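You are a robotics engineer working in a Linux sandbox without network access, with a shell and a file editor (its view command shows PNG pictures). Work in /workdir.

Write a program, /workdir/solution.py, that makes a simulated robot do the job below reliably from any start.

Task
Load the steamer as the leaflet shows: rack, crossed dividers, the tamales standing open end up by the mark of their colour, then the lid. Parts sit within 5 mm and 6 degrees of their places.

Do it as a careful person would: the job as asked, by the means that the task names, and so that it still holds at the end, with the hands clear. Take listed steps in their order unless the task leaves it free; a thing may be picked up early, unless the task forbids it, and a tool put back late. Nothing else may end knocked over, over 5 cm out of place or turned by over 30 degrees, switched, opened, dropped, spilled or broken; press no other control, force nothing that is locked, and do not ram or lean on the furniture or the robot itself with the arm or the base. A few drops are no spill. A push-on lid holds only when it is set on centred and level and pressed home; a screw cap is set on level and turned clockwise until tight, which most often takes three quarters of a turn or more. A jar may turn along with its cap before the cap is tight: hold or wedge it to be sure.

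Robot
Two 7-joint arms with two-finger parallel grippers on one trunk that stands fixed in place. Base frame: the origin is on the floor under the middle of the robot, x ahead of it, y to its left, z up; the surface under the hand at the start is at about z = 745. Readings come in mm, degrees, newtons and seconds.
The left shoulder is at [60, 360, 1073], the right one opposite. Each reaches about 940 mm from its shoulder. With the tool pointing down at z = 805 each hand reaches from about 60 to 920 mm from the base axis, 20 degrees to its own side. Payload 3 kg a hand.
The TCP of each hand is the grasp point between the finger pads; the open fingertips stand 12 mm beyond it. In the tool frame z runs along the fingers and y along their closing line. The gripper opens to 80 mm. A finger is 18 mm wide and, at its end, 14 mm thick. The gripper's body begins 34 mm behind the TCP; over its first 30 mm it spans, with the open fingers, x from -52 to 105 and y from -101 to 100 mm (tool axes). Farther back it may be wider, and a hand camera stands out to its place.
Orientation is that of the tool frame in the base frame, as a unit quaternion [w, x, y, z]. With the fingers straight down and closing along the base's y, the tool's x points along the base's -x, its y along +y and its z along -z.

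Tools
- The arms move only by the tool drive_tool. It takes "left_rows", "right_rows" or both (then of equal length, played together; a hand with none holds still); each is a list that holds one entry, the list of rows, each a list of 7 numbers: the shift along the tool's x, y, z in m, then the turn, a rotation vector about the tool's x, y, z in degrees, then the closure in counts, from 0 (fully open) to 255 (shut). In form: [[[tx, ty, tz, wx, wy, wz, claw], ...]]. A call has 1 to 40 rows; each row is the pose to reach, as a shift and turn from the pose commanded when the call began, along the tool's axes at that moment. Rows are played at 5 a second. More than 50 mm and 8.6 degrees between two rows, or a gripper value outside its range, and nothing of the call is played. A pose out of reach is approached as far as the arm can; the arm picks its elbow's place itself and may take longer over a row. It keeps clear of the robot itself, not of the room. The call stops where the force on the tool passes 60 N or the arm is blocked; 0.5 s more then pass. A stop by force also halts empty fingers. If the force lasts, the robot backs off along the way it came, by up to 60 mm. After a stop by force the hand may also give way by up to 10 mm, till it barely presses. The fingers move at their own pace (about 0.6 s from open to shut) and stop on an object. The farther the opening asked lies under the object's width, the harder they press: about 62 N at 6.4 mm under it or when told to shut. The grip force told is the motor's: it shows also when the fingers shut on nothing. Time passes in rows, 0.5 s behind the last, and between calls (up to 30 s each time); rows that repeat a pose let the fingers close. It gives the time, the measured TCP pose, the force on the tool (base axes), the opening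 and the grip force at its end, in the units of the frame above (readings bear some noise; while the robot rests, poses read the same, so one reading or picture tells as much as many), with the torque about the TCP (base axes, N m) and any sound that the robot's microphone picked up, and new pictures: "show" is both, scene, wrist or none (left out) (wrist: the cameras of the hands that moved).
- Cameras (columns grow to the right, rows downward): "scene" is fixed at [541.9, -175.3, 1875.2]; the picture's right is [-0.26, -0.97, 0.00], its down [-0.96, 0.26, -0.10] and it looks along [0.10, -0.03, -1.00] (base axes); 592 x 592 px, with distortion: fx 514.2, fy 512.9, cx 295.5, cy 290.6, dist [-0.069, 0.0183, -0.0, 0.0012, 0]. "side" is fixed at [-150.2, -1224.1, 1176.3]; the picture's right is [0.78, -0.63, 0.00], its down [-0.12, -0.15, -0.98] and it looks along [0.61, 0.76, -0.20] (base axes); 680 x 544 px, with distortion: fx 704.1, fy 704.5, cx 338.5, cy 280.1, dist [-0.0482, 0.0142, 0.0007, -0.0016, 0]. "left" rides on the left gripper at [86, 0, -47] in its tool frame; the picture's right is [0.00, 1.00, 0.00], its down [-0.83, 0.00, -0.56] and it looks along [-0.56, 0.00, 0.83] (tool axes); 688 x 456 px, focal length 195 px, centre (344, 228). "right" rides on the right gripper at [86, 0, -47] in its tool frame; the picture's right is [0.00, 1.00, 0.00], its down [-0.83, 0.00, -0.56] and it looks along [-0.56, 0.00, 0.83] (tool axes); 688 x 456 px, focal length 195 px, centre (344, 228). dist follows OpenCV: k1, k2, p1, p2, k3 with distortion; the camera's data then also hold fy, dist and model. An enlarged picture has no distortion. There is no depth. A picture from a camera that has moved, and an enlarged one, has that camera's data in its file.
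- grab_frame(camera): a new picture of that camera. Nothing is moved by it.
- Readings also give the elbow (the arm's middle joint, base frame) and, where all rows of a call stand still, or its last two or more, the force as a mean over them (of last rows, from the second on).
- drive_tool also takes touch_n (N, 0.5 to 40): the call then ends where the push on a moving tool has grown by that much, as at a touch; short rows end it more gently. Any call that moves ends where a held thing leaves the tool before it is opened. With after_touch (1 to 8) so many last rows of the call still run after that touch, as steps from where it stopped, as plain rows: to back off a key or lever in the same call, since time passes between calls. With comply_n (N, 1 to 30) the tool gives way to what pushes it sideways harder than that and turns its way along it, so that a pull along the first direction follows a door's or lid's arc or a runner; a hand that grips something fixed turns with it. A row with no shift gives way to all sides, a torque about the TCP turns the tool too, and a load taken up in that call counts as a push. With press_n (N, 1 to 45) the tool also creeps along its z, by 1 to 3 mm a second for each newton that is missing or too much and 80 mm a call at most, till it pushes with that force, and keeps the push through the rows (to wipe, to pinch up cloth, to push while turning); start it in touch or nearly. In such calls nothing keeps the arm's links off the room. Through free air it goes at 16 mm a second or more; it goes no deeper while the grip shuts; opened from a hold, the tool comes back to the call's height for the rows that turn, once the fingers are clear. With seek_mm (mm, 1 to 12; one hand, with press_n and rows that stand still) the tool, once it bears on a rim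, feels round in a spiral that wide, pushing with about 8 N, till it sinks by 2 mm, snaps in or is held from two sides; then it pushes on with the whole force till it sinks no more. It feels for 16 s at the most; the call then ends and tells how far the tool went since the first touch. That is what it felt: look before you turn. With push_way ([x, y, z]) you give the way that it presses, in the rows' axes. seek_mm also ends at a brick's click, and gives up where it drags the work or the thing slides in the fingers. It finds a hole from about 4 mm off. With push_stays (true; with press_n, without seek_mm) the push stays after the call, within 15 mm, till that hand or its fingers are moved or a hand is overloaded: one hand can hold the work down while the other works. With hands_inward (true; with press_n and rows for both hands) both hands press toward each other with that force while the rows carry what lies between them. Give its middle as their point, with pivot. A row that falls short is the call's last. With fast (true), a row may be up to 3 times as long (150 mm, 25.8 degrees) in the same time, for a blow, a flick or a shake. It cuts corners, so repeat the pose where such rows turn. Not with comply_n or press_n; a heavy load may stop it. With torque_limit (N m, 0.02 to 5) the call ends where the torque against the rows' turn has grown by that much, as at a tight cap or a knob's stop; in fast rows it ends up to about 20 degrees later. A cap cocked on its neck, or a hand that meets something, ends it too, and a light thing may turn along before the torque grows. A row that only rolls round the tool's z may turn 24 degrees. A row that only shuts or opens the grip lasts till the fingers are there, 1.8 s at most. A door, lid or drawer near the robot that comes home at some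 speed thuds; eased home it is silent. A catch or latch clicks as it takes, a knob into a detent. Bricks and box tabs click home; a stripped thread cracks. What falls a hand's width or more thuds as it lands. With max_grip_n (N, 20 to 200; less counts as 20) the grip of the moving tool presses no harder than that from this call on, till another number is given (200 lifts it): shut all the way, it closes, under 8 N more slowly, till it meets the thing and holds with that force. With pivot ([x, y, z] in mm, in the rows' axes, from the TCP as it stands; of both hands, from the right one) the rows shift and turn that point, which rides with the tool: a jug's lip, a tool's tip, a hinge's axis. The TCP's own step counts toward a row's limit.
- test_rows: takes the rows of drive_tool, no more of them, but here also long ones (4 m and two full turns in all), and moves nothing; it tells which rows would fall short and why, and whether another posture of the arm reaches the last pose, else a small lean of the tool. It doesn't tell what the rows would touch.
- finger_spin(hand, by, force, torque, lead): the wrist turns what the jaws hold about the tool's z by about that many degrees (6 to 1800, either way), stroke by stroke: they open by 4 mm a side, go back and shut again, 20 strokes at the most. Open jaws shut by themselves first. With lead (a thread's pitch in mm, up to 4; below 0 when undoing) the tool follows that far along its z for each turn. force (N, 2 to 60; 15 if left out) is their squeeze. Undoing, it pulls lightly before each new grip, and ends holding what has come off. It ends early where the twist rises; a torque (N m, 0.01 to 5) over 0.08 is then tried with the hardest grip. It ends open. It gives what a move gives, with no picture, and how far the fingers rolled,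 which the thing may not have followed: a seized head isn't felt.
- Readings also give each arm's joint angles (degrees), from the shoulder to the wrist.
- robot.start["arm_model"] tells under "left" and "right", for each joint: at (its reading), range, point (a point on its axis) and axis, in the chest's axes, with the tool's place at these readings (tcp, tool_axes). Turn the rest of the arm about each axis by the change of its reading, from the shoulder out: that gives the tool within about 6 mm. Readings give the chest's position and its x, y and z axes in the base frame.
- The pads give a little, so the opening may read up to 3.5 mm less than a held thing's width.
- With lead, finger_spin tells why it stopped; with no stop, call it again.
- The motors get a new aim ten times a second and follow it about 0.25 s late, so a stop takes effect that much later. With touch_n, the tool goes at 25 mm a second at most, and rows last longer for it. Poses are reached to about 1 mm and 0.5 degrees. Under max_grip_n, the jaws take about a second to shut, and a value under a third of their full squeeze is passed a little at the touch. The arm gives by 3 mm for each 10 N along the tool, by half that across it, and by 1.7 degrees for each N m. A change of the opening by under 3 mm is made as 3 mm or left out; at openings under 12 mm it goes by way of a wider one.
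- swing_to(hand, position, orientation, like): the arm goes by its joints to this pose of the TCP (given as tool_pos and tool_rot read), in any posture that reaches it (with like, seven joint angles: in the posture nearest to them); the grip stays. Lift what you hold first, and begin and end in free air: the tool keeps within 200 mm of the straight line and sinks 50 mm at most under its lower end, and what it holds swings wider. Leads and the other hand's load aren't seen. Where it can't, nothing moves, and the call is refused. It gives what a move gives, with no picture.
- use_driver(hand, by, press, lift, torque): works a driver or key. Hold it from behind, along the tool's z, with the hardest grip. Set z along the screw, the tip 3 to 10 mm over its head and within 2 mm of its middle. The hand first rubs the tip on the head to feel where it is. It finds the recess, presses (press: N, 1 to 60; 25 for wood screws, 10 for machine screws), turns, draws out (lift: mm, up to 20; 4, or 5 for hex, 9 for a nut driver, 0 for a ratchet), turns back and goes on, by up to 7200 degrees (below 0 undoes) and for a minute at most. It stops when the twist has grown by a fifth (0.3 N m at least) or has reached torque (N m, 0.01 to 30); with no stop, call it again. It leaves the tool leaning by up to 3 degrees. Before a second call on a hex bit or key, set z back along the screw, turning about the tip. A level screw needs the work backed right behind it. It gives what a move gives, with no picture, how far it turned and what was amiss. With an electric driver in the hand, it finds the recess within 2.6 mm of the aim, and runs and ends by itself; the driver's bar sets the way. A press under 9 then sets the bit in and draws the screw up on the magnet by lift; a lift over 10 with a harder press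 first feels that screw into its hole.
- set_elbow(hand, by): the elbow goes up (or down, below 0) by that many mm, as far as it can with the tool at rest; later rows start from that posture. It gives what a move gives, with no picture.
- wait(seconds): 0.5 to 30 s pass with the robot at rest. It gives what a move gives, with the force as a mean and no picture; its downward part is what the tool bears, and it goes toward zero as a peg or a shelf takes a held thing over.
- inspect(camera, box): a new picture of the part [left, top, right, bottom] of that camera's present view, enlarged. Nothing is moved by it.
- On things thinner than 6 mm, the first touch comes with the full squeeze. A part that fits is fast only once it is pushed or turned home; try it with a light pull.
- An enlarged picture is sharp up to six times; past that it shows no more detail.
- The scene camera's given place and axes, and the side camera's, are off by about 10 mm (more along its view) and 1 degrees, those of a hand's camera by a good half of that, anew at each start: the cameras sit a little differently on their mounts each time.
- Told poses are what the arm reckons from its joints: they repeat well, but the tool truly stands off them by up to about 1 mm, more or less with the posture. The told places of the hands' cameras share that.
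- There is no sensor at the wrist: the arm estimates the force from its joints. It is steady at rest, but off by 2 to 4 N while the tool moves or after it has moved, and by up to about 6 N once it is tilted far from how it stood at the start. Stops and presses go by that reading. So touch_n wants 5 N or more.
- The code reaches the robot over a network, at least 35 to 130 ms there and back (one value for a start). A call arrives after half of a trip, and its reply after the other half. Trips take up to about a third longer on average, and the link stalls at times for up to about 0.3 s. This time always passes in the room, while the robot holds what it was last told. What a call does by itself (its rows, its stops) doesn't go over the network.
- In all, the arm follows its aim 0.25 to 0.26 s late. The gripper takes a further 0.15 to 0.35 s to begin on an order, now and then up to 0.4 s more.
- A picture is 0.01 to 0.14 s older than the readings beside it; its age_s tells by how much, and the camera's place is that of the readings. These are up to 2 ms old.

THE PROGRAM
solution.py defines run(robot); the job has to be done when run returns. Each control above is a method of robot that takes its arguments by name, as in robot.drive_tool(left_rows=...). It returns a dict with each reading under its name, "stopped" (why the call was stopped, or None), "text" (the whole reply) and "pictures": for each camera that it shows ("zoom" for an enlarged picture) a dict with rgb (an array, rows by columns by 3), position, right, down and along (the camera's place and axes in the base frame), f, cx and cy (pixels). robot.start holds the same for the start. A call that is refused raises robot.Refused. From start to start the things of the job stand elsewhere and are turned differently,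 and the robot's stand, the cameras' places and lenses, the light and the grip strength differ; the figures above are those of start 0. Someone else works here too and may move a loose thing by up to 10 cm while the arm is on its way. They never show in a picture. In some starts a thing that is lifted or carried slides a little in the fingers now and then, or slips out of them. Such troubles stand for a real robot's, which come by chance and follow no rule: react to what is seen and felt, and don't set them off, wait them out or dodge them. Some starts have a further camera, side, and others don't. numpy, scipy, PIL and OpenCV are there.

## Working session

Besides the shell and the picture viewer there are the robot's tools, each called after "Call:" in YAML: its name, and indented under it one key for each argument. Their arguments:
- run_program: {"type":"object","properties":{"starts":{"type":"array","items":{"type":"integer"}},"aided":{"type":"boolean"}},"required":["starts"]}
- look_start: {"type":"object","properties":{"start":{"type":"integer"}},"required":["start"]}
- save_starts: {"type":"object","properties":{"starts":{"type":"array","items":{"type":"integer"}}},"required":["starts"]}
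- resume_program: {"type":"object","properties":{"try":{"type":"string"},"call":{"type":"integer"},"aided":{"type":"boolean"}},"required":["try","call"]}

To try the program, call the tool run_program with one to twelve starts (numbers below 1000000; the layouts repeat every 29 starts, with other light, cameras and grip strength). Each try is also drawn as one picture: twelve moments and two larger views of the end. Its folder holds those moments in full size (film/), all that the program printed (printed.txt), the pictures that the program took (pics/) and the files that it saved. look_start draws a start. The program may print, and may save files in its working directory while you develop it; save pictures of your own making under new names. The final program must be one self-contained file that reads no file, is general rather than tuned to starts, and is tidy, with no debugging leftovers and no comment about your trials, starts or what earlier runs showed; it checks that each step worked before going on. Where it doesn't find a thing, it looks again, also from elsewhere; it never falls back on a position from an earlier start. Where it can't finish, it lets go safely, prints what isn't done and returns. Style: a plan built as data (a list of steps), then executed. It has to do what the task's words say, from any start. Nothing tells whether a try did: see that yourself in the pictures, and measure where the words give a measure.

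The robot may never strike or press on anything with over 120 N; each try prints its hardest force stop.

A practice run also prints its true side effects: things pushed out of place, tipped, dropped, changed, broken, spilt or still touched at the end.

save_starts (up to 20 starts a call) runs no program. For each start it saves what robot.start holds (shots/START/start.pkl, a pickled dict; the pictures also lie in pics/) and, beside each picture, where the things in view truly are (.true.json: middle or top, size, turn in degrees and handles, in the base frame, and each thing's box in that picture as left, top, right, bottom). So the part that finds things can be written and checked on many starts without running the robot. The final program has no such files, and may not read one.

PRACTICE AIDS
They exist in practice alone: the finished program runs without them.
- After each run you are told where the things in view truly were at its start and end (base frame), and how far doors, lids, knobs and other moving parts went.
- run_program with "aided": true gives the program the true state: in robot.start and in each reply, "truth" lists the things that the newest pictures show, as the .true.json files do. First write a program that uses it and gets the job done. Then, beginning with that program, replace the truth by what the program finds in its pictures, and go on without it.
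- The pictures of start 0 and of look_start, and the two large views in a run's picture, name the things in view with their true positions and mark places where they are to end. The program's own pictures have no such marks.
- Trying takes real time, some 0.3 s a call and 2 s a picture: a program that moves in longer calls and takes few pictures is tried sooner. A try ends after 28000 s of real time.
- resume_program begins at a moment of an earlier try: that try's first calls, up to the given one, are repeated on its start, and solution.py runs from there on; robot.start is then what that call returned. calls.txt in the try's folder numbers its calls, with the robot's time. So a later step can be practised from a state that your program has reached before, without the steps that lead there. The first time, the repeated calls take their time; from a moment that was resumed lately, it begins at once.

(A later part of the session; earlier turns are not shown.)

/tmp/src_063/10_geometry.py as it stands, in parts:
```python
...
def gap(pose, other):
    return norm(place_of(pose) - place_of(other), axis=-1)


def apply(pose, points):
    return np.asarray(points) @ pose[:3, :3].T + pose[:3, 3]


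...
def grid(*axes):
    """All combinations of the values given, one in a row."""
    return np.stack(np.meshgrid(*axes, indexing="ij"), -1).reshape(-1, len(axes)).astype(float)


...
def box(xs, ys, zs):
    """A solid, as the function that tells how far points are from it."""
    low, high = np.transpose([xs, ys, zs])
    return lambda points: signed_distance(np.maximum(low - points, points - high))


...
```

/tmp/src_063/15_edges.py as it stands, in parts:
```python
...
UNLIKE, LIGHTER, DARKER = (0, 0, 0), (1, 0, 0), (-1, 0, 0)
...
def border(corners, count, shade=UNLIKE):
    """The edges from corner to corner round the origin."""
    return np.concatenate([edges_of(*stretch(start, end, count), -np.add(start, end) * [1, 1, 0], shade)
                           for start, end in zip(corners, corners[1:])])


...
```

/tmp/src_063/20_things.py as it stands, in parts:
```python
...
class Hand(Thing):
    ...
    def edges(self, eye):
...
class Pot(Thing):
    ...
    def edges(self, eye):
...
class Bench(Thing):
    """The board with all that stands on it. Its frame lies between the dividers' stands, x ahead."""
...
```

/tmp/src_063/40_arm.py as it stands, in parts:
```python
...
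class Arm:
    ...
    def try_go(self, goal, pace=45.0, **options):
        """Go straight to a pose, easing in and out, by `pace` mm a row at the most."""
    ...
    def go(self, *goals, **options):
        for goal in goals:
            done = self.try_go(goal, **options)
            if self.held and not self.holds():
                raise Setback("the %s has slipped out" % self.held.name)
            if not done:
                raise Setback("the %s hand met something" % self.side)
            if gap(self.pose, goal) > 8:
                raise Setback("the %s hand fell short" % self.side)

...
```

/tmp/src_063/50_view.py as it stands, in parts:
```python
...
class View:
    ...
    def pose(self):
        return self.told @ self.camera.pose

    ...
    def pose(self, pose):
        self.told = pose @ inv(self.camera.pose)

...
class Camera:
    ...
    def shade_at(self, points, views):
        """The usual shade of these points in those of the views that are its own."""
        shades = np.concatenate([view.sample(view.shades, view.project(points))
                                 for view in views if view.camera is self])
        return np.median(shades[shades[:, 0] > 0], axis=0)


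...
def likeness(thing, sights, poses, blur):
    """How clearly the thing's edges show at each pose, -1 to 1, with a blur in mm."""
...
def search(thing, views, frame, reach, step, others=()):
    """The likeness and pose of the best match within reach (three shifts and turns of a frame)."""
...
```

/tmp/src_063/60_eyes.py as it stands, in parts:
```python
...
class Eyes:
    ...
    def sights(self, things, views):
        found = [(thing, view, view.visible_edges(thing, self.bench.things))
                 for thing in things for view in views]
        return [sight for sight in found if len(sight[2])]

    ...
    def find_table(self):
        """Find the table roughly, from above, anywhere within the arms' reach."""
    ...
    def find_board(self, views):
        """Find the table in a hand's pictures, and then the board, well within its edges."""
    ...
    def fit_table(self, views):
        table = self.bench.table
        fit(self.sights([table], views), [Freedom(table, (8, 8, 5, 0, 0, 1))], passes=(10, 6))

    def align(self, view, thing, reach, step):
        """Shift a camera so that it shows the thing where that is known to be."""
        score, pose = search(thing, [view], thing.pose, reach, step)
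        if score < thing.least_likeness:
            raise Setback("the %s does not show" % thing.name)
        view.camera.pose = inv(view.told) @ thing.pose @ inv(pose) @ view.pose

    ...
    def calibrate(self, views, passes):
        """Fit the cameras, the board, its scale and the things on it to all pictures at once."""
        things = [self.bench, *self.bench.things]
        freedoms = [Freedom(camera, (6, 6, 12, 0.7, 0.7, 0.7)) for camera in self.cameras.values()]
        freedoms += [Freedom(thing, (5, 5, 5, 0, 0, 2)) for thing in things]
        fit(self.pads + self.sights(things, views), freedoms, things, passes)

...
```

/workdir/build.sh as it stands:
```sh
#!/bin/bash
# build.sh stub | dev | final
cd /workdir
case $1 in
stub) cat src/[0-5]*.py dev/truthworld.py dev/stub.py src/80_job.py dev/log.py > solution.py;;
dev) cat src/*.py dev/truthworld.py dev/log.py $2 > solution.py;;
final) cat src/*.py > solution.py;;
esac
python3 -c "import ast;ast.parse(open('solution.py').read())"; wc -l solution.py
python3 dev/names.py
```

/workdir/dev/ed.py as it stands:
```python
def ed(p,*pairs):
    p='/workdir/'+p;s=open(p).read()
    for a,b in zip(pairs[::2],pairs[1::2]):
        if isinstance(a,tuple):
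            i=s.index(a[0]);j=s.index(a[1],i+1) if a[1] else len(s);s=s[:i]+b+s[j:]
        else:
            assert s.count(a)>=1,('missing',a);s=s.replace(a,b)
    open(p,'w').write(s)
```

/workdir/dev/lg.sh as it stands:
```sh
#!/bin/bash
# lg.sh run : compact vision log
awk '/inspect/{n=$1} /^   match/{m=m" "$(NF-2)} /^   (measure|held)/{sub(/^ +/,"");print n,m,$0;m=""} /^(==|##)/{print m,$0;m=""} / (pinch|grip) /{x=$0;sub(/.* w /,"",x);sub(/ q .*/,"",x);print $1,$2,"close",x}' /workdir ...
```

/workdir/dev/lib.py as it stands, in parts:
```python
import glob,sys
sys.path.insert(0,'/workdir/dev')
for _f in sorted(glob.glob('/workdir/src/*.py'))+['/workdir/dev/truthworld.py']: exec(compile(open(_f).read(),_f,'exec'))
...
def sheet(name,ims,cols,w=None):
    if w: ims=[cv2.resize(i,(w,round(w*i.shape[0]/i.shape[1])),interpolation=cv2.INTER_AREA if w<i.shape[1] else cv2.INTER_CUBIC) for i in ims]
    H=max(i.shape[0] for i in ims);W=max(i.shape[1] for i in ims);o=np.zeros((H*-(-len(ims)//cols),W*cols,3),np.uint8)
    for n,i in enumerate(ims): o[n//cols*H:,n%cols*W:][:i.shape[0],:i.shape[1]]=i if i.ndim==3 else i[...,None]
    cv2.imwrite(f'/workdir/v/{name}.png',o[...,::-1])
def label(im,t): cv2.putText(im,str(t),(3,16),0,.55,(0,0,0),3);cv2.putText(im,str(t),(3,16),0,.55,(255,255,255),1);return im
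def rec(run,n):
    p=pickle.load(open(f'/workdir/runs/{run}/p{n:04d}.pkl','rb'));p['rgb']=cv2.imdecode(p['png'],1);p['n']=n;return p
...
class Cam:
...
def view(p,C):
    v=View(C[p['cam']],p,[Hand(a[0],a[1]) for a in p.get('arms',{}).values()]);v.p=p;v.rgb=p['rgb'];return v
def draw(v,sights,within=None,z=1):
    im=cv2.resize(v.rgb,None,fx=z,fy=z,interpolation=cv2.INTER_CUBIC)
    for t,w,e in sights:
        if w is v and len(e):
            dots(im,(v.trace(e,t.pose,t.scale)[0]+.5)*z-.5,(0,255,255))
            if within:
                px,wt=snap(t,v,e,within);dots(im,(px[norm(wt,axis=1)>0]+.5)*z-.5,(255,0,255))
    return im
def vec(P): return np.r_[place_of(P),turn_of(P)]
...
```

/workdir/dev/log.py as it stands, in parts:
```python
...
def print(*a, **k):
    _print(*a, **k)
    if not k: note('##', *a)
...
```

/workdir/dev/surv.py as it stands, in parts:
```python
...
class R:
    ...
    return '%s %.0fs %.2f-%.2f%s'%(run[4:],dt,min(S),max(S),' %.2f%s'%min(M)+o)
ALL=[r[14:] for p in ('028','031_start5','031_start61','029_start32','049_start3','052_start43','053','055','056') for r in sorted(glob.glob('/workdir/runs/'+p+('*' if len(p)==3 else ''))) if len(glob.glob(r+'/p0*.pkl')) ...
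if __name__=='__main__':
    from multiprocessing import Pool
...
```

View /workdir/runs/063_start250/film.png

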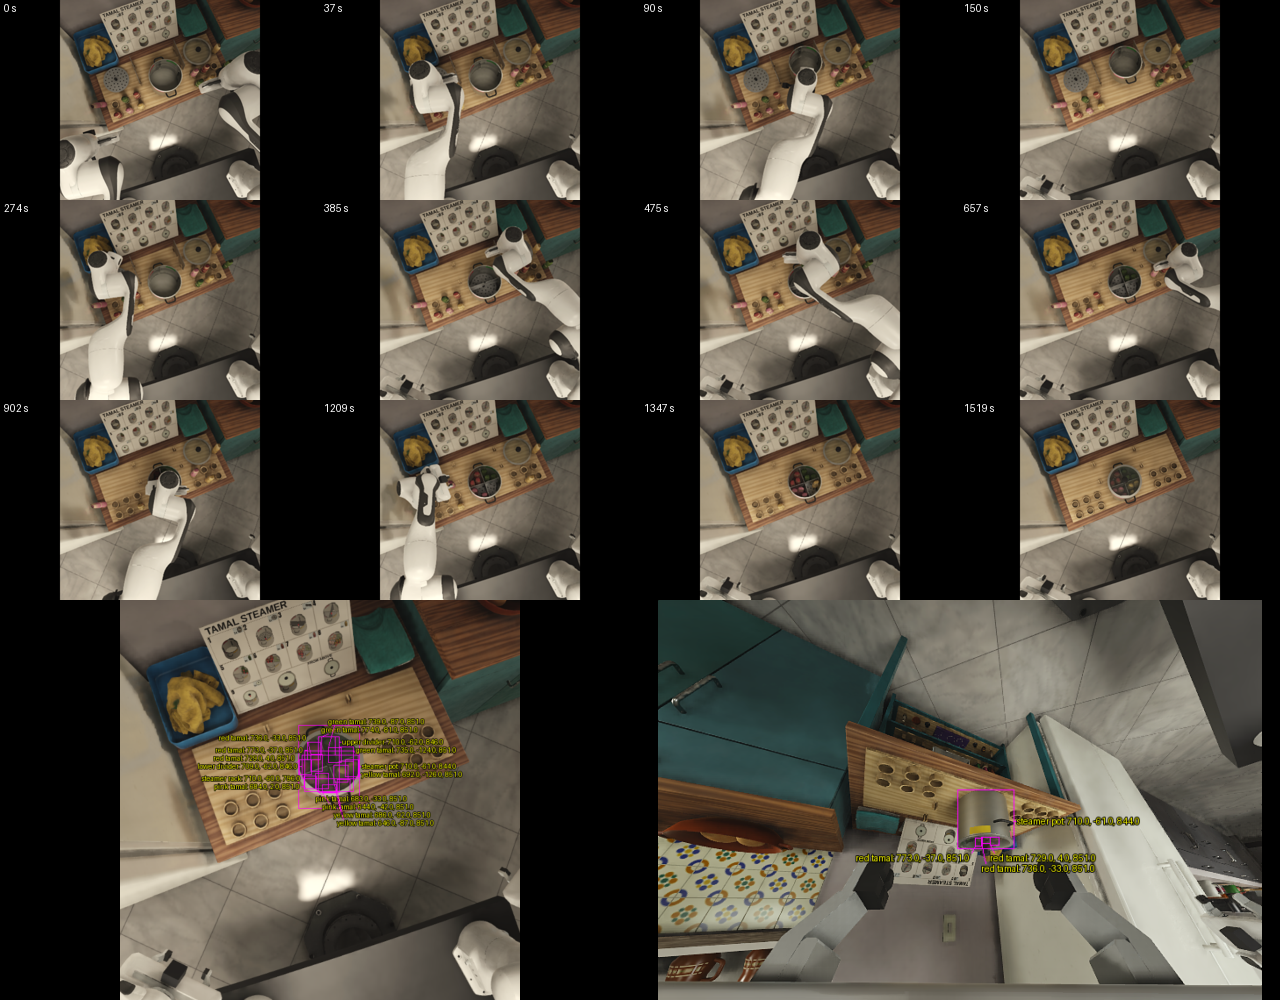

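```bash
cd /workdir && python3 - <<'E'
import sys;sys.path.insert(0,'/workdir/dev')
from lib import *
ims=[]
for r in (231,242,248,250):
    r='063_start%d'%r;N=[int(f[-8:-4]) for f in sorted(glob.glob('/workdir/runs/%s/p[0-9]*.pkl'%r))[-2:]]
    ims+=[label(rec(r,n)['rgb'].copy(),r[9:]) for n in N]
sheet('d4',ims[0::2]+ims[1::2],4,400)
from ed import ed
ed('src/40_arm.py','''            done = self.try_go(goal, **options)
            if self.held and not''','''            done = self.try_go(goal, **options)
            if done and gap(self.pose, goal) > 5:
                done = self.try_go(goal, **options)
            if self.held and not''')
E
```

```text
(no output)
```

View /workdir/v/d4.png

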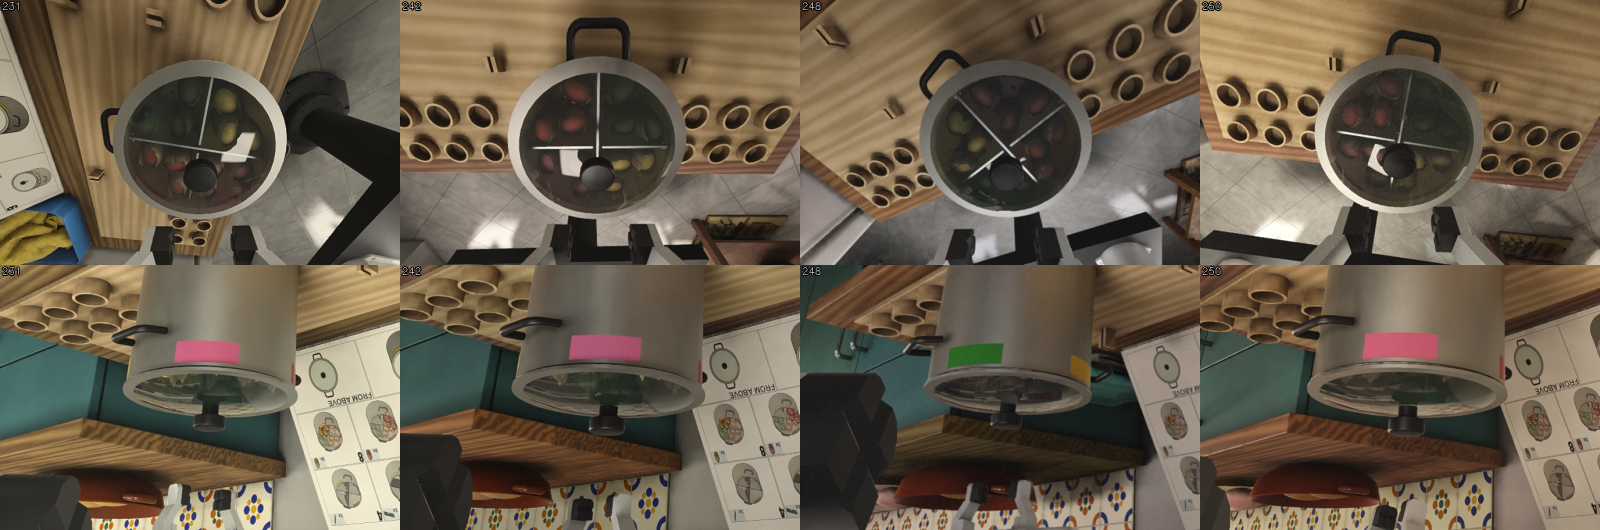

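```bash
cd /workdir && ./build.sh dev; (timeout 4000 bash -c 'while true; do free -m | awk "/Mem/{print \$3}"; sleep 20; done' > /tmp/mem.txt 2>&1 &)
```

```text
1897 solution.py
```

Call:
run_program:
  starts: [261,263,264,267,269,285]
  aided: true

```text
start 261: the program ran to its end; ended at 1091 s after 772 calls; force stops 0; side effects: none; picture: runs/064_start261/film.png
truly, at the start (base frame, mm): steamer pot middle [795.0, -249.0, 829.0], turned -93.0 degrees; steamer rack middle [844.0, -35.0, 781.0], turned 1.0 degrees; lower divider middle [838.0, -134.0, 801.0], turned -3.0 degrees; upper divider middle [826.0, -399.0, 801.0], turned -3.0 degrees; green tamal middle [656.0, -655.0, 797.0], turned 2.0 degrees; green tamal middle [585.0, -436.0, 797.0], turned 61.0 degrees; green tamal middle [714.0, -18.0, 806.0], turned -93.0 degrees; red tamal middle [692.0, -507.0, 806.0], turned -93.0 degrees; red tamal middle [711.0, -85.0, 806.0], turned -93.0 degrees; red tamal middle [652.0, 52.0, 806.0], turned -93.0 degrees; pink tamal middle [695.0, -440.0, 806.0], turned -93.0 degrees; pink tamal middle [717.0, 49.0, 806.0], turned -93.0 degrees; pink tamal middle [649.0, -15.0, 806.0], turned -93.0 degrees; yellow tamal middle [689.0, -574.0, 806.0], turned -93.0 degrees; yellow tamal middle [626.0, -504.0, 806.0], turned -93.0 degrees; yellow tamal middle [645.0, -82.0, 806.0], turned -93.0 degrees
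truly, at the end (base frame, mm): steamer pot middle [696.0, -261.0, 829.0], turned -91.0 degrees; steamer rack middle [697.0, -263.0, 785.0], turned -18.0 degrees; lower divider middle [696.0, -261.0, 831.0], turned -91.0 degrees; upper divider middle [696.0, -261.0, 831.0], turned -1.0 degrees; green tamal middle [720.0, -288.0, 836.0], turned 30.0 degrees; green tamal middle [716.0, -321.0, 836.0], turned -81.0 degrees; green tamal middle [755.0, -284.0, 836.0], turned -103.0 degrees; red tamal middle [718.0, -201.0, 836.0], turned -13.0 degrees; red tamal middle [721.0, -237.0, 836.0], turned -15.0 degrees; red tamal middle [755.0, -246.0, 836.0], turned 16.0 degrees; pink tamal middle [677.0, -203.0, 836.0], turned -114.0 degrees; pink tamal middle [671.0, -234.0, 836.0], turned 125.0 degrees; pink tamal middle [636.0, -239.0, 836.0], turned -132.0 degrees; yellow tamal middle [639.0, -278.0, 836.0], turned -63.0 degrees; yellow tamal middle [673.0, -322.0, 836.0], turned 18.0 degrees; yellow tamal middle [671.0, -286.0, 836.0], turned 156.0 degrees
stand each pink tamal by its mark: the pink tamal has shifted in the fingers
The steamer is loaded.

start 263: the program ran to its end; ended at 371 s after 241 calls; force stops 0; side effects: none; picture: runs/064_start263/film.png
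truly, at the start (base frame, mm): steamer pot middle [769.0, -107.0, 832.0], turned -83.0 degrees; steamer rack middle [827.0, 164.0, 782.0], turned -89.0 degrees; lower divider middle [825.0, 37.0, 803.0], turned 1.0 degrees; upper divider middle [832.0, -238.0, 803.0], turned 1.0 degrees; green tamal middle [679.0, -477.0, 808.0], turned -169.0 degrees; green tamal middle [632.0, -291.0, 808.0], turned -89.0 degrees; green tamal middle [689.0, 148.0, 808.0], turned -89.0 degrees; red tamal middle [702.0, -359.0, 808.0], turned -89.0 degrees; red tamal middle [691.0, 78.0, 808.0], turned -89.0 degrees; red tamal middle [619.0, 215.0, 808.0], turned -89.0 degrees; pink tamal middle [700.0, -289.0, 808.0], turned -89.0 degrees; pink tamal middle [671.0, 252.0, 808.0], turned -101.0 degrees; pink tamal middle [621.0, 146.0, 808.0], turned -89.0 degrees; yellow tamal middle [704.0, -429.0, 808.0], turned -89.0 degrees; yellow tamal middle [634.0, -361.0, 808.0], turned -89.0 degrees; yellow tamal middle [623.0, 76.0, 808.0], turned -89.0 degrees
truly, at the end (base frame, mm): steamer pot middle [690.0, -95.0, 832.0], turned -85.0 degrees; steamer rack middle [693.0, -98.0, 786.0], turned 81.0 degrees; lower divider middle [825.0, 37.0, 803.0], turned 1.0 degrees; upper divider middle [832.0, -238.0, 803.0], turned 1.0 degrees; green tamal middle [679.0, -477.0, 808.0], turned -169.0 degrees; green tamal middle [632.0, -291.0, 808.0], turned -89.0 degrees; green tamal middle [689.0, 148.0, 808.0], turned -89.0 degrees; red tamal middle [702.0, -359.0, 808.0], turned -89.0 degrees; red tamal middle [691.0, 78.0, 808.0], turned -89.0 degrees; red tamal middle [619.0, 215.0, 808.0], turned -89.0 degrees; pink tamal middle [700.0, -289.0, 808.0], turned -89.0 degrees; pink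 tamal middle [671.0, 252.0, 808.0], turned -101.0 degrees; pink tamal middle [621.0, 146.0, 808.0], turned -89.0 degrees; yellow tamal middle [704.0, -429.0, 808.0], turned -89.0 degrees; yellow tamal middle [634.0, -361.0, 808.0], turned -89.0 degrees; yellow tamal middle [623.0, 76.0, 808.0], turned -89.0 degrees
find the things: the pot does not show
put in the lower divider: the pot is not where it should be
put in the lower divider: the pot is not where it should be
put in the lower divider: the pot is not where it should be
put in the lower divider: the pot is not where it should be
put in the lower divider: the pot is not where it should be
Not done: put in the lower divider; cross it with the upper divider; stand each green tamal by its mark; stand each red tamal by its mark; stand each pink tamal by its mark; stand each yellow tamal by its mark; see that all tamales stand; put on the lid; clear the hands

start 264: the program ran to its end; ended at 1206 s after 853 calls; force stops 0; side effects: none; picture: runs/064_start264/film.png
truly, at the start (base frame, mm): steamer pot middle [720.0, -81.0, 840.0], turned -94.0 degrees; steamer rack middle [826.0, 174.0, 790.0], turned -91.0 degrees; lower divider middle [819.0, 48.0, 811.0], turned -1.0 degrees; upper divider middle [815.0, -225.0, 811.0], turned -1.0 degrees; green tamal middle [612.0, -408.0, 816.0], turned -91.0 degrees; green tamal middle [614.0, -270.0, 816.0], turned -91.0 degrees; green tamal middle [688.0, 163.0, 816.0], turned -91.0 degrees; red tamal middle [681.0, -340.0, 816.0], turned -91.0 degrees; red tamal middle [687.0, 94.0, 816.0], turned -91.0 degrees; red tamal middle [622.0, 233.0, 816.0], turned -91.0 degrees; pink tamal middle [682.0, -271.0, 816.0], turned -91.0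 degrees; pink tamal middle [724.0, 310.0, 806.0], turned 142.0 degrees; pink tamal middle [621.0, 164.0, 816.0], turned -91.0 degrees; yellow tamal middle [706.0, -441.0, 816.0], turned -84.0 degrees; yellow tamal middle [613.0, -339.0, 816.0], turned -91.0 degrees; yellow tamal middle [620.0, 95.0, 816.0], turned -91.0 degrees
truly, at the end (base frame, mm): steamer pot middle [680.0, -101.0, 840.0], turned -93.0 degrees; steamer rack middle [681.0, -102.0, 794.0], turned 137.0 degrees; lower divider middle [680.0, -101.0, 842.0], turned -93.0 degrees; upper divider middle [680.0, -101.0, 842.0], turned 177.0 degrees; green tamal middle [696.0, -166.0, 847.0], turned 166.0 degrees; green tamal middle [741.0, -126.0, 847.0], turned -157.0 degrees; green tamal middle [704.0, -131.0, 847.0], turned 106.0 degrees; red tamal middle [704.0, -41.0, 847.0], turned -25.0 degrees; red tamal middle [743.0, -86.0, 847.0], turned 63.0 degrees; red tamal middle [709.0, -77.0, 847.0], turned 131.0 degrees; pink tamal middle [663.0, -38.0, 847.0], turned -118.0 degrees; pink tamal middle [657.0, -71.0, 847.0], turned 108.0 degrees; pink tamal middle [622.0, -78.0, 847.0], turned 53.0 degrees; yellow tamal middle [650.0, -124.0, 847.0], turned 93.0 degrees; yellow tamal middle [616.0, -117.0, 847.0], turned -58.0 degrees; yellow tamal middle [658.0, -161.0, 847.0], turned 172.0 degrees
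  ! 844 right lower bring set_down [ 1.8 -3.1 -1.6] ['stopped in row 4 (right hand): the force on the to']
The steamer is loaded.

start 267: the program ran to its end; ended at 1228 s after 843 calls; force stops 0; side effects: none; picture: runs/064_start267/film.png
truly, at the start (base frame, mm): steamer pot middle [692.0, -63.0, 836.0], turned 85.0 degrees; steamer rack middle [851.0, 188.0, 784.0], turned -93.0 degrees; lower divider middle [839.0, 59.0, 806.0], turned -3.0 degrees; upper divider middle [823.0, -221.0, 806.0], turned -3.0 degrees; green tamal middle [608.0, -400.0, 811.0], turned -93.0 degrees; green tamal middle [616.0, -258.0, 811.0], turned -93.0 degrees; green tamal middle [709.0, 183.0, 811.0], turned -93.0 degrees; red tamal middle [681.0, -333.0, 811.0], turned -93.0 degrees; red tamal middle [705.0, 112.0, 811.0], turned -93.0 degrees; red tamal middle [644.0, 257.0, 811.0], turned -93.0 degrees; pink tamal middle [685.0, -262.0, 811.0], turned -93.0 degrees; pink tamal middle [799.0, 299.0, 811.0], turned 165.0 degrees; pink tamal middle [640.0, 186.0, 811.0], turned -93.0 degrees; yellow tamal middle [677.0, -404.0, 811.0], turned -93.0 degrees; yellow tamal middle [612.0, -329.0, 811.0], turned -93.0 degrees; yellow tamal middle [636.0, 116.0, 811.0], turned -93.0 degrees
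truly, at the end (base frame, mm): steamer pot middle [689.0, -89.0, 836.0], turned 85.0 degrees; steamer rack middle [688.0, -91.0, 788.0], turned -88.0 degrees; lower divider middle [688.0, -89.0, 838.0], turned -95.0 degrees; upper divider middle [688.0, -89.0, 838.0], turned -5.0 degrees; green tamal middle [672.0, -24.0, 842.0], turned -29.0 degrees; green tamal middle [663.0, -59.0, 842.0], turned -67.0 degrees; green tamal middle [629.0, -62.0, 842.0], turned 91.0 degrees; red tamal middle [659.0, -151.0, 842.0], turned 163.0 degrees; red tamal middle [625.0, -104.0, 842.0], turned -38.0 degrees; red tamal middle [659.0, -115.0, 842.0], turned -107.0 degrees; pink tamal middle [751.0, -118.0, 842.0], turned -59.0 degrees; pink tamal middle [710.0, -118.0, 842.0], turned 139.0 degrees; pink tamal middle [701.0, -152.0, 842.0], turned -170.0 degrees; yellow tamal middle [755.0, -73.0, 842.0], turned 53.0 degrees; yellow tamal middle [718.0, -62.0, 842.0], turned 41.0 degrees; yellow tamal middle [712.0, -28.0, 842.0], turned -166.0 degrees
  ! 802 right lower bring set_down [-2.3  0.4 -2.9] ['stopped in row 4 (right hand): the force on the to']
put on the lid: the lid does not go down
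The steamer is loaded.

start 269: the program ran to its end; ended at 1267 s after 882 calls; force stops 0; side effects: none; picture: runs/064_start269/film.png
truly, at the start (base frame, mm): steamer pot middle [761.0, -111.0, 840.0], turned -87.0 degrees; steamer rack middle [826.0, 161.0, 790.0], turned -87.0 degrees; lower divider middle [827.0, 33.0, 811.0], turned 3.0 degrees; upper divider middle [841.0, -244.0, 811.0], turned 3.0 degrees; green tamal middle [649.0, -443.0, 816.0], turned -87.0 degrees; green tamal middle [641.0, -302.0, 816.0], turned -87.0 degrees; green tamal middle [687.0, 141.0, 816.0], turned -87.0 degrees; red tamal middle [713.0, -369.0, 816.0], turned -87.0 degrees; red tamal middle [691.0, 71.0, 816.0], turned -87.0 degrees; red tamal middle [615.0, 207.0, 816.0], turned -87.0 degrees; pink tamal middle [710.0, -299.0, 816.0], turned -87.0 degrees; pink tamal middle [679.0, 257.0, 816.0], turned 159.0 degrees; pink tamal middle [619.0, 137.0, 816.0], turned -87.0 degrees; yellow tamal middle [688.0, -466.0, 816.0], turned 34.0 degrees; yellow tamal middle [645.0, -373.0, 816.0], turned -87.0 degrees; yellow tamal middle [623.0, 67.0, 816.0], turned -87.0 degrees
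truly, at the end (base frame, mm): steamer pot middle [695.0, -113.0, 840.0], turned -86.0 degrees; steamer rack middle [696.0, -113.0, 793.0], turned -174.0 degrees; lower divider middle [695.0, -114.0, 842.0], turned -86.0 degrees; upper divider middle [694.0, -114.0, 842.0], turned 4.0 degrees; green tamal middle [720.0, -176.0, 847.0], turned -165.0 degrees; green tamal middle [759.0, -130.0, 847.0], turned -44.0 degrees; green tamal middle [723.0, -140.0, 847.0], turned -94.0 degrees; red tamal middle [711.0, -48.0, 847.0], turned -2.0 degrees; red tamal middle [757.0, -85.0, 847.0], turned 69.0 degrees; red tamal middle [718.0, -82.0, 847.0], turned -3.0 degrees; pink tamal middle [629.0, -93.0, 847.0], turned 117.0 degrees; pink tamal middle [667.0, -89.0, 847.0], turned -58.0 degrees; pink tamal middle [671.0, -52.0, 847.0], turned -172.0 degrees; yellow tamal middle [679.0, -174.0, 847.0], turned 115.0 degrees; yellow tamal middle [667.0, -137.0, 847.0], turned 38.0 degrees; yellow tamal middle [634.0, -137.0, 847.0], turned 127.0 degrees
  ! 814 right take [ 1.1  0.8 -0.1] ['stopped in row 6 (right hand): the held thing left']
put on the lid: the lid has slipped out
The steamer is loaded.

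start 285: the program ran to its end; ended at 1394 s after 943 calls; force stops 0; side effects: none; picture: runs/064_start285/film.png
truly, at the start (base frame, mm): steamer pot middle [765.0, -111.0, 836.0], turned -89.0 degrees; steamer rack middle [836.0, 147.0, 787.0], turned -89.0 degrees; lower divider middle [833.0, 24.0, 808.0], turned 1.0 degrees; upper divider middle [837.0, -241.0, 808.0], turned 1.0 degrees; green tamal middle [726.0, -509.0, 803.0], turned -112.0 degrees; green tamal middle [643.0, -290.0, 812.0], turned -89.0 degrees; green tamal middle [702.0, 133.0, 812.0], turned -89.0 degrees; red tamal middle [710.0, -356.0, 812.0], turned -89.0 degrees; red tamal middle [703.0, 66.0, 812.0], turned -89.0 degrees; red tamal middle [636.0, 199.0, 812.0], turned -89.0 degrees; pink tamal middle [709.0, -289.0, 812.0], turned -89.0 degrees; pink tamal middle [770.0, 299.0, 785.0], turned -163.0 degrees; pink tamal middle [637.0, 132.0, 812.0], turned -89.0 degrees; yellow tamal middle [711.0, -423.0, 812.0], turned -89.0 degrees; yellow tamal middle [644.0, -357.0, 812.0], turned -89.0 degrees; yellow tamal middle [638.0, 65.0, 812.0], turned -89.0 degrees
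truly, at the end (base frame, mm): steamer pot middle [703.0, -125.0, 836.0], turned -88.0 degrees; steamer rack middle [702.0, -125.0, 791.0], turned -128.0 degrees; lower divider middle [702.0, -124.0, 838.0], turned -88.0 degrees; upper divider middle [701.0, -125.0, 838.0], turned 2.0 degrees; green tamal middle [725.0, -183.0, 842.0], turned 10.0 degrees; green tamal middle [765.0, -144.0, 842.0], turned -36.0 degrees; green tamal middle [727.0, -150.0, 842.0], turned 114.0 degrees; red tamal middle [721.0, -64.0, 842.0], turned 174.0 degrees; red tamal middle [762.0, -102.0, 842.0], turned 71.0 degrees; red tamal middle [726.0, -95.0, 842.0], turned 41.0 degrees; pink tamal middle [681.0, -66.0, 842.0], turned -26.0 degrees; pink tamal middle [677.0, -98.0, 842.0], turned 88.0 degrees; pink tamal middle [644.0, -107.0, 842.0], turned 61.0 degrees; yellow tamal middle [645.0, -146.0, 842.0], turned -55.0 degrees; yellow tamal middle [686.0, -183.0, 842.0], turned -6.0 degrees; yellow tamal middle [677.0, -152.0, 842.0], turned 3.0 degrees
stand each yellow tamal by its mark: the yellow tamal has slipped out
The steamer is loaded.
```

```bash
cd /workdir; sort -n /tmp/mem.txt | tail -1; pkill -f "free -m"; bash dev/lg.sh 064_start263 | grep -E "pot|##|rack" | cut -c1-150 | head -30; grep "look_into_pot" runs/064_start263/log.txt | head -3; for r in runs/06[34]*; do echo $r $(grep -A1 "look_into_pot" $r/log.txt | grep "match pot" | awk '{print $3}' | sort | sed -n '1p;$p') first $(grep -m1 "match pot" $r/log.txt | awk '{print $3}'); done
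```

```text
2642
 0.22 ## find the things: the pot does not show
71 0.26 0.26 0.42 0.42 m rack [1.5 2.8 0.7] 0.1/0
 == approach pot left 0
74 0.42 m pot [1.6 -0.5 0.3] 0.2/0 yaw 0.0
76 0.44 m pot [1.8 -0.7 -0.] 0.3/0 yaw 0.1
78 0.45 m pot [2.2 -1.2 -0.8] 0.4/0 yaw 0.0
87 0.42 m pot [2.9 -2.2 -1.6] 0.6/0 yaw 0.5
 == approach rack left 3
94 0.60 m rack [-2.2 -1.8 -2.4] 0.2/0
96 0.68 m rack [-2.1 -1.7 -2.4] 0.3/0
98 0.67 m rack [-2.1 -1.6 -2.2] 0.3/0
109 0.46 0.48 held [-0.7 0.1 30.2] rack [1.7 1.5 -1.6] 1.3/1 inpot [1.3 -4.1 216.3] pot [3.3 1. -1.5] 0.6/0 yaw 0.8
114 0.48 0.47 held [-0.8 0.4 30.2] rack [1.8 1.2 -2.2] 0.4/1 inpot [1.8 -0.5 201.7] pot [3.2 1.1 -1.4] 0.6/0 yaw 0.7
125 0.53 m rack [2.3 1.9 -4.5] 0.3/0 inpot [1.5 -2.2 30.3]
 0.20 ## put in the lower: the pot is not where it should be
151 0.39 0.39 m pot [3.5 0.3 -1.4] 0.4/0 yaw -0.4
 0.29 0.19 ## put in the lower: the pot is not where it should be
179 0.38 0.38 m pot [2.9 0.5 -1.4] 0.5/0 yaw -0.1
 0.21 0.19 ## put in the lower: the pot is not where it should be
215 0.36 0.36 m pot [1.1 1.6 -1.3] 0.5/0 yaw -0.2
 0.28 0.19 ## put in the lower: the pot is not where it should be
240 0.41 0.40 m pot [1.9 1.1 -1.4] 0.6/0 yaw -0.8
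 0.25 0.18 ## put in the lower: the pot is not where it should be
 ## Not done: put in the lower; cross it with the upper divider; stand each green by its mark; stand each red tamal by its mark; stand each pink tamal
129 inspect scene look_into_pot check_pot load_over_rack
152 inspect scene look_into_pot find_in_pot find_again
180 inspect scene look_into_pot find_in_pot find_again
runs/063_start231 0.65 0.69 first 0.64
runs/063_start242 0.62 0.65 first 0.62
runs/063_start248 0.60 0.65 first 0.58
runs/063_start250 0.63 0.66 first 0.49
runs/064_start261 0.63 0.66 first 0.61
runs/064_start263 0.18 0.20 first 0.22
runs/064_start264 0.66 0.70 first 0.63
runs/064_start267 0.60 0.64 first 0.61
runs/064_start269 0.62 0.68 first 0.59
runs/064_start285 0.65 0.68 first 0.64
```

```bash
cd /workdir/dev && cat > dbg1.py <<'E'
from surv import *
run=sys.argv[1]
r=R(run);E=Eyes(r,{});E.cameras.update(left=Cam('left'),right=Cam('right'));V=[view(p,E.cameras) for p in r.P];views=V[1:4]+V[5:8]+V[9:11]
E.find_table();b=E.bench;print('table',vec(b.table.pose))
for i in (1,5):
    v=V[i+3];h=min(v.hands,key=lambda h:gap(h.pose,v.told));E.align(v,h,(22,22,22,0,0,0),2);E.pads.append((h,v,h.edges(0)))
    if i==1: E.find_board(views[:3]);print('board',vec(b.pose),b.scale,'table',vec(b.table.pose),'scene',vec(E.cameras['scene'].pose))
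    E.calibrate(views[:3 if i==1 else 6]+V[:1],(8,5,3));print(vec(b.pose),b.scale,{k:vec(c.pose) for k,c in E.cameras.items()})
    print([round(likeness(b,E.sights([b],[v]),b.pose[None],1)[0],2) for v in views+V[:1]])
T={t['name']:t for t in r.P[0]['truth']};a,c=T['lower divider'],T['upper divider'];print('true',(np.array(a['centre'])+c['centre'])/2,norm(np.array(a['centre'])-c['centre'])/265.4)
S=E.sights([b,b.table],V)
sheet(sys.argv[2],[draw(V[i],S,z=1) for i in (0,1,3,5,7,10)],3,560)
E
export OMP_NUM_THREADS=1; python3 dbg1.py 064_start263 d5
```

```text
table [ 822.5  -127.5   755.      0.      0.      1.43]
board [840.44 -82.29 757.42   0.     0.     1.53] 1.08 table [ 831.14 -105.58  746.42    0.      0.      1.73] scene [ -6.43 -20.92   4.27   0.    -0.1   -0.27]
[841.76 -83.36 755.28   0.     0.     1.57] 1.0795479014707714 {'scene': array([ -7.  , -18.56,  11.81,   0.01,   0.08,  -0.04]), 'left': array([-0.,  0.,  0., -0.,  0., -0.]), 'right': array([ -4.63,  -1.01, -11.67,   0.12,  -0.06,   0.14])}
[np.float64(0.25), np.float64(0.36), np.float64(0.35), np.float64(0.06), np.float64(-0.0), np.float64(0.09), np.float64(0.53), np.float64(0.45), np.float64(0.51)]
[840.9  -81.04 754.35   0.     0.     1.65] 1.0868279257922486 {'scene': array([ -8.35, -16.21,   5.92,   0.13,  -0.01,  -0.1 ]), 'left': array([-6.28, -4.91, -5.22,  0.1 , -0.36,  0.1 ]), 'right': array([ -4.58,  -0.27, -12.11,   0.57,  -0.11,   0.08])}
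[np.float64(0.26), np.float64(0.35), np.float64(0.36), np.float64(0.22), np.float64(0.16), np.float64(0.14), np.float64(0.54), np.float64(0.45), np.float64(0.51)]
true [ 828.5 -100.5  803. ] 1.036507447183533
```

View /workdir/v/d5.png

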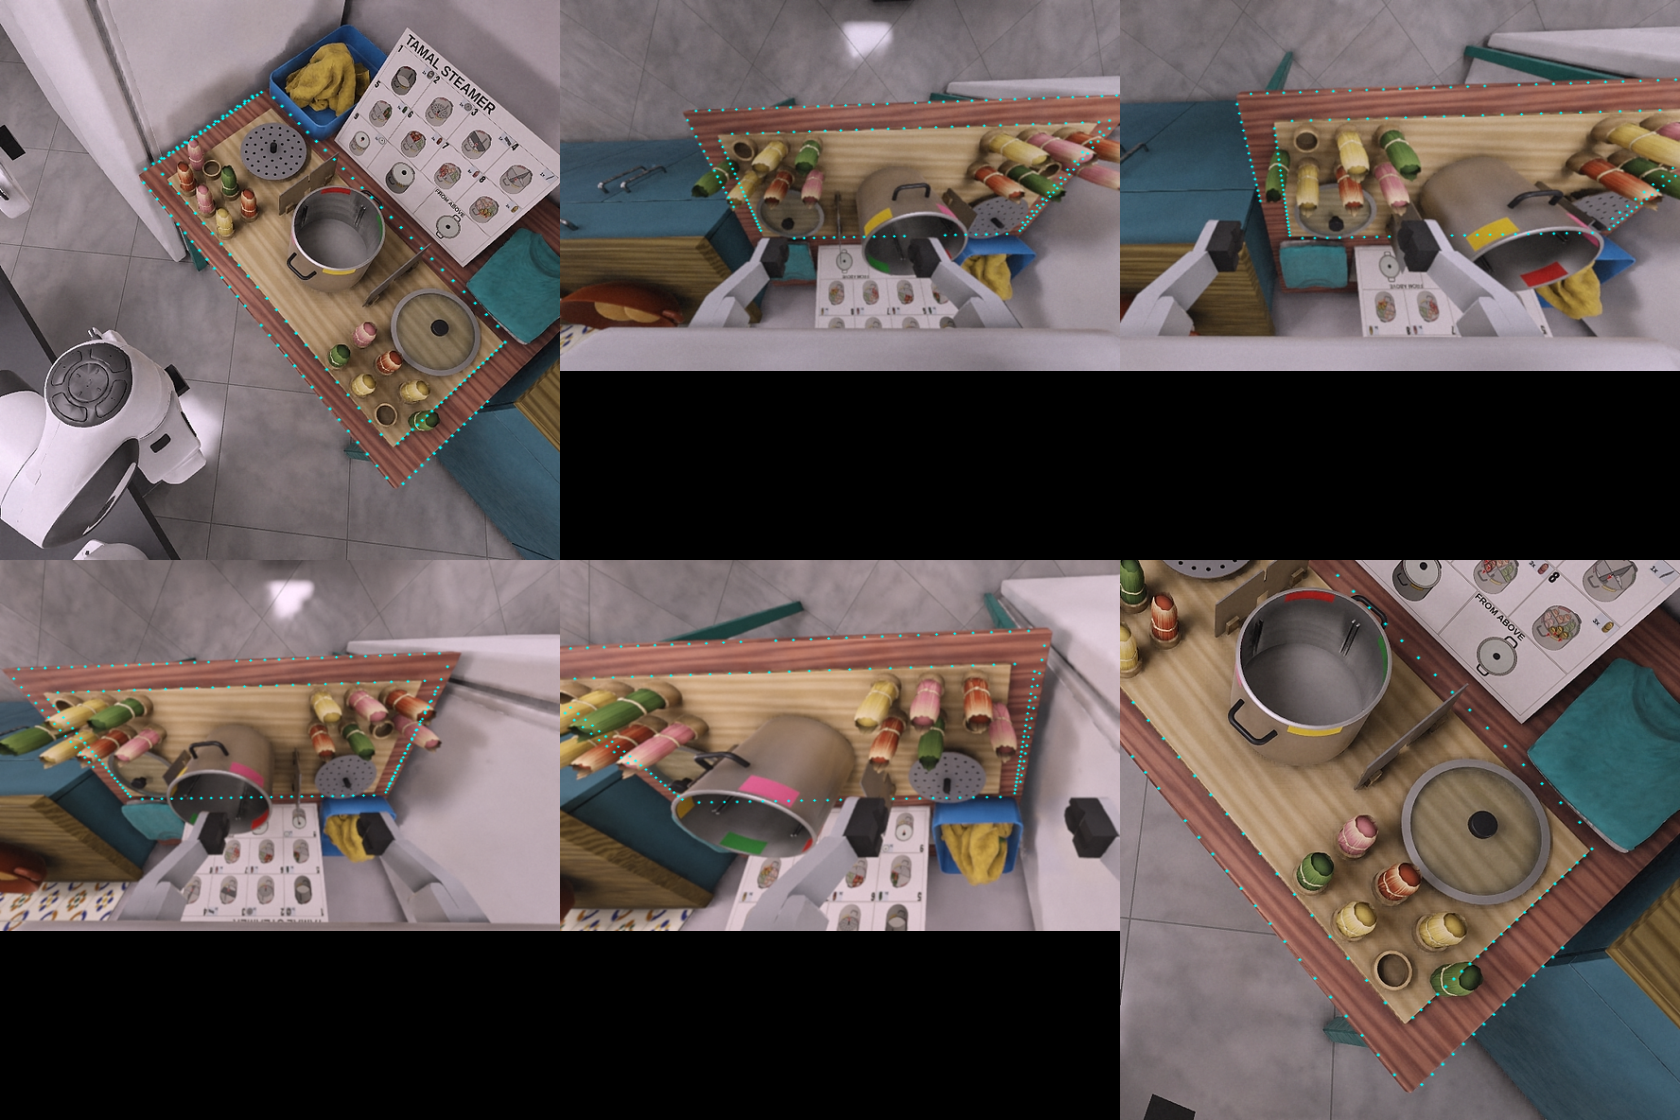

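```bash
cd /workdir/dev && python3 - <<'E'
from ed import ed
ed('dev/surv.py',"'053','055','056')","'053','055','056','059','063','064')")
E
cat > brd.py <<'E'
from surv import *
def prep(run):
    r=R(run);E=Eyes(r,{});E.cameras.update(left=Cam('left'),right=Cam('right'));V=[view(p,E.cameras) for p in r.P];views=V[1:4]+V[5:8]+V[9:11]
    E.find_table();b=E.bench
    for i in (1,5):
        v=V[i+3];h=min(v.hands,key=lambda h:gap(h.pose,v.told));E.align(v,h,(22,22,22,0,0,0),2);E.pads.append((h,v,h.edges(0)))
    T={t['name']:t for t in r.P[0]['truth'] or []}
    if not T: return E,V,views,None,None
    a,c=T['lower divider'],T['upper divider']
    return E,V,views,(np.array(a['centre'])+c['centre'])/2,norm(np.array(a['centre'])-c['centre'])/265.4
def one(run):
    E,V,views,c,k=prep(run);b=E.bench;table=b.table;W=views[:3]
    if c is None: return run
    _, table.pose = search(table, W, table.pose, (60, 60, 18, 0, 0, 3), 6);E.fit_table(W);E.align(E.overview, table, (60, 60, 30, 0, 0, 3), 6)
    F=[]
    for scale in np.arange(0.93, 1.13, 0.015):
        board = Bench(table, scale)
        score, pose = search(board, [*W, E.overview], table.pose, (16, 24, 8, 0, 0, 1), 4)
        corners = apply(inv(table.pose) @ pose, scale * grid(*board.board[:2], [-100]))
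        F.append((score * (box(*table.top)(corners).max() < -12), scale))
    return '%s k%.3f off %s good %.2f bad %.2f@%.2f'%(run[9:],k,apply(inv(table.pose),c)[:2].round(),max(s for s,x in F if abs(x-k)<.016),*max((s,x) for s,x in F if abs(x-k)>.03))
if __name__=='__main__':
    from multiprocessing import Pool
    for r in Pool(2).imap(one,sys.argv[1:] or ALL): print(r,flush=True)
E
export OMP_NUM_THREADS=1; time timeout 570 python3 brd.py | sed -E 's/ +/ /g' | paste - -; sed -n '/^def border/,/^$/p' ../src/15_edges.py
```

```text
29 k1.000 off [-3. 1.] good 0.39 bad 0.31@1.07	30 k1.006 off [-2. -3.] good 0.40 bad 0.34@1.08
36 k1.078 off [ 4. 10.] good 0.31 bad 0.25@1.01	39 k1.052 off [2. 4.] good 0.38 bad 0.31@1.10
45 k1.025 off [0. 6.] good 0.39 bad 0.35@1.08	47 k1.066 off [7. 5.] good 0.37 bad 0.31@1.02
48 k1.008 off [1. 1.] good 0.38 bad 0.29@1.05	50 k0.991 off [-4. 9.] good 0.37 bad 0.37@1.08
51 k1.012 off [-5. 8.] good 0.34 bad 0.31@1.08	52 k1.035 off [-1. 1.] good 0.35 bad 0.29@1.07
53 k0.999 off [3. 4.] good 0.31 bad 0.30@1.07	57 k1.005 off [-0. 4.] good 0.43 bad 0.42@1.08
5 k1.011 off [5. 4.] good 0.36 bad 0.31@1.07	61 k1.029 off [-0. -3.] good 0.37 bad 0.33@1.10
32 k1.029 off [-2. -0.] good 0.33 bad 0.27@1.07	3 k1.029 off [-4. 1.] good 0.37 bad 0.31@0.98
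43 k1.050 off [1. 4.] good 0.37 bad 0.35@1.10	34 k1.011 off [-0. 1.] good 0.36 bad 0.33@1.08
39 k1.052 off [ 0. 12.] good 0.32 bad 0.28@1.02	58 k1.000 off [-2. -1.] good 0.41 bad 0.33@1.04
7 k1.078 off [5. 6.] good 0.24 bad 0.21@1.02	201 k1.070 off [6. 3.] good 0.28 bad 0.26@1.01
202 k1.005 off [-2. -5.] good 0.39 bad 0.37@1.08	204 k1.006 off [-3. 7.] good 0.33 bad 0.31@1.07
205 k1.033 off [ 1. -1.] good 0.36 bad 0.29@0.99	206 k1.029 off [-3. -1.] good 0.36 bad 0.36@1.10
207 k0.997 off [-1. 1.] good 0.40 bad 0.37@1.04	208 k1.011 off [2. 3.] good 0.41 bad 0.34@1.08
202 k1.005 off [-2. -5.] good 0.38 bad 0.36@1.08	204 k1.006 off [-4. 6.] good 0.33 bad 0.31@1.07
210 k1.078 off [3. 6.] good 0.28 bad 0.26@1.02	213 k1.052 off [ 4. 14.] good 0.28 bad 0.26@1.02
231 k1.005 off [-3. 8.] good 0.47 bad 0.37@0.98	233 k1.006 off [-2. 3.] good 0.42 bad 0.37@1.08
231 k1.005 off [-3. 7.] good 0.46 bad 0.36@0.98	242 k1.052 off [2. 4.] good 0.36 bad 0.38@1.10
248 k1.025 off [0. 6.] good 0.42 bad 0.34@1.08	250 k1.066 off [3. 8.] good 0.34 bad 0.31@1.01
261 k1.000 off [-2. 8.] good 0.41 bad 0.34@1.07	263 k1.037 off [-2. 5.] good 0.33 bad 0.36@1.08
264 k1.029 off [-1. 2.] good 0.34 bad 0.26@0.98	267 k1.057 off [4. 2.] good 0.42 bad 0.30@1.02
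269 k1.045 off [1. 8.] good 0.32 bad 0.30@0.99	285 k0.999 off [2. 1.] good 0.44 bad 0.42@1.07
def border(corners, count, shade=UNLIKE):
    """The edges from corner to corner round the origin."""
    return np.concatenate([edges_of(*stretch(start, end, count), -np.add(start, end) * [1, 1, 0], shade)
                           for start, end in zip(corners, corners[1:])])

real	1m51.911s
user	3m34.471s
sys	0m2.922s
```

```bash
cd /workdir/dev && cat > brd2.py <<'E'
from brd import *
def two(run):
    E,V,views,c,k=prep(run);b=E.bench;table=b.table;W=views[:3]
    _, table.pose = search(table, W, table.pose, (60, 60, 18, 0, 0, 3), 6);E.fit_table(W);E.align(E.overview, table, (60, 60, 30, 0, 0, 3), 6)
    cam=E.cameras['scene'];ys=range(-330,331,10)
    d=cam.shade_at(apply(table.pose,grid((-200,-170,-100,0),ys,[0])),V[:1])-cam.shade_at(apply(table.pose,grid((-262,-252),ys,[-10])),V[:1])
    o=[]
    for sh,vs in ((LIGHTER,W+V[:1]),(d,W+V[:1]),(d,W+V[:1]*3),(d,views[:6]+V[:1]*3),(LIGHTER,views[:6]+V[:1]*3)):
        F=[]
        for scale in np.arange(0.93, 1.13, 0.015):
            board = Bench(table, scale);board.edges=lambda eye: border(grid(*board.board[:2], [0])[[0, 1, 3, 2, 0]], 24,sh)
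            score, pose = search(board, vs, table.pose, (12, 16, 8, 0, 0, 1), 4)
            F.append((score, scale))
        o.append(max(s for s,x in F if abs(x-k)<.016)-max(s for s,x in F if abs(x-k)>.03))
    return run[9:],d,o
from multiprocessing import Pool
A=Pool(2).map(two,ALL);D=np.array([a[1] for a in A]);O=np.array([a[2] for a in A])
print(np.percentile(D,(0,10,50,100),axis=0));print(np.percentile(O,(0,5,25,50),axis=0));print([A[i][0] for i in O.argmin(0)])
E
export OMP_NUM_THREADS=1; time timeout 570 python3 brd2.py
```

```text
[[-0.34 -0.47 -0.56]
 [-0.23 -0.37 -0.31]
 [ 0.04 -0.21 -0.13]
 [ 0.28 -0.02  0.13]]
[[-0.   -0.02 -0.01 -0.01  0.  ]
 [ 0.01 -0.   -0.   -0.    0.02]
 [ 0.04  0.01  0.03  0.03  0.07]
 [ 0.06  0.04  0.09  0.06  0.1 ]]
['210', '201', '201', '205', '201']
real	8m26.073s
user	15m22.954s
sys	0m3.587s
```

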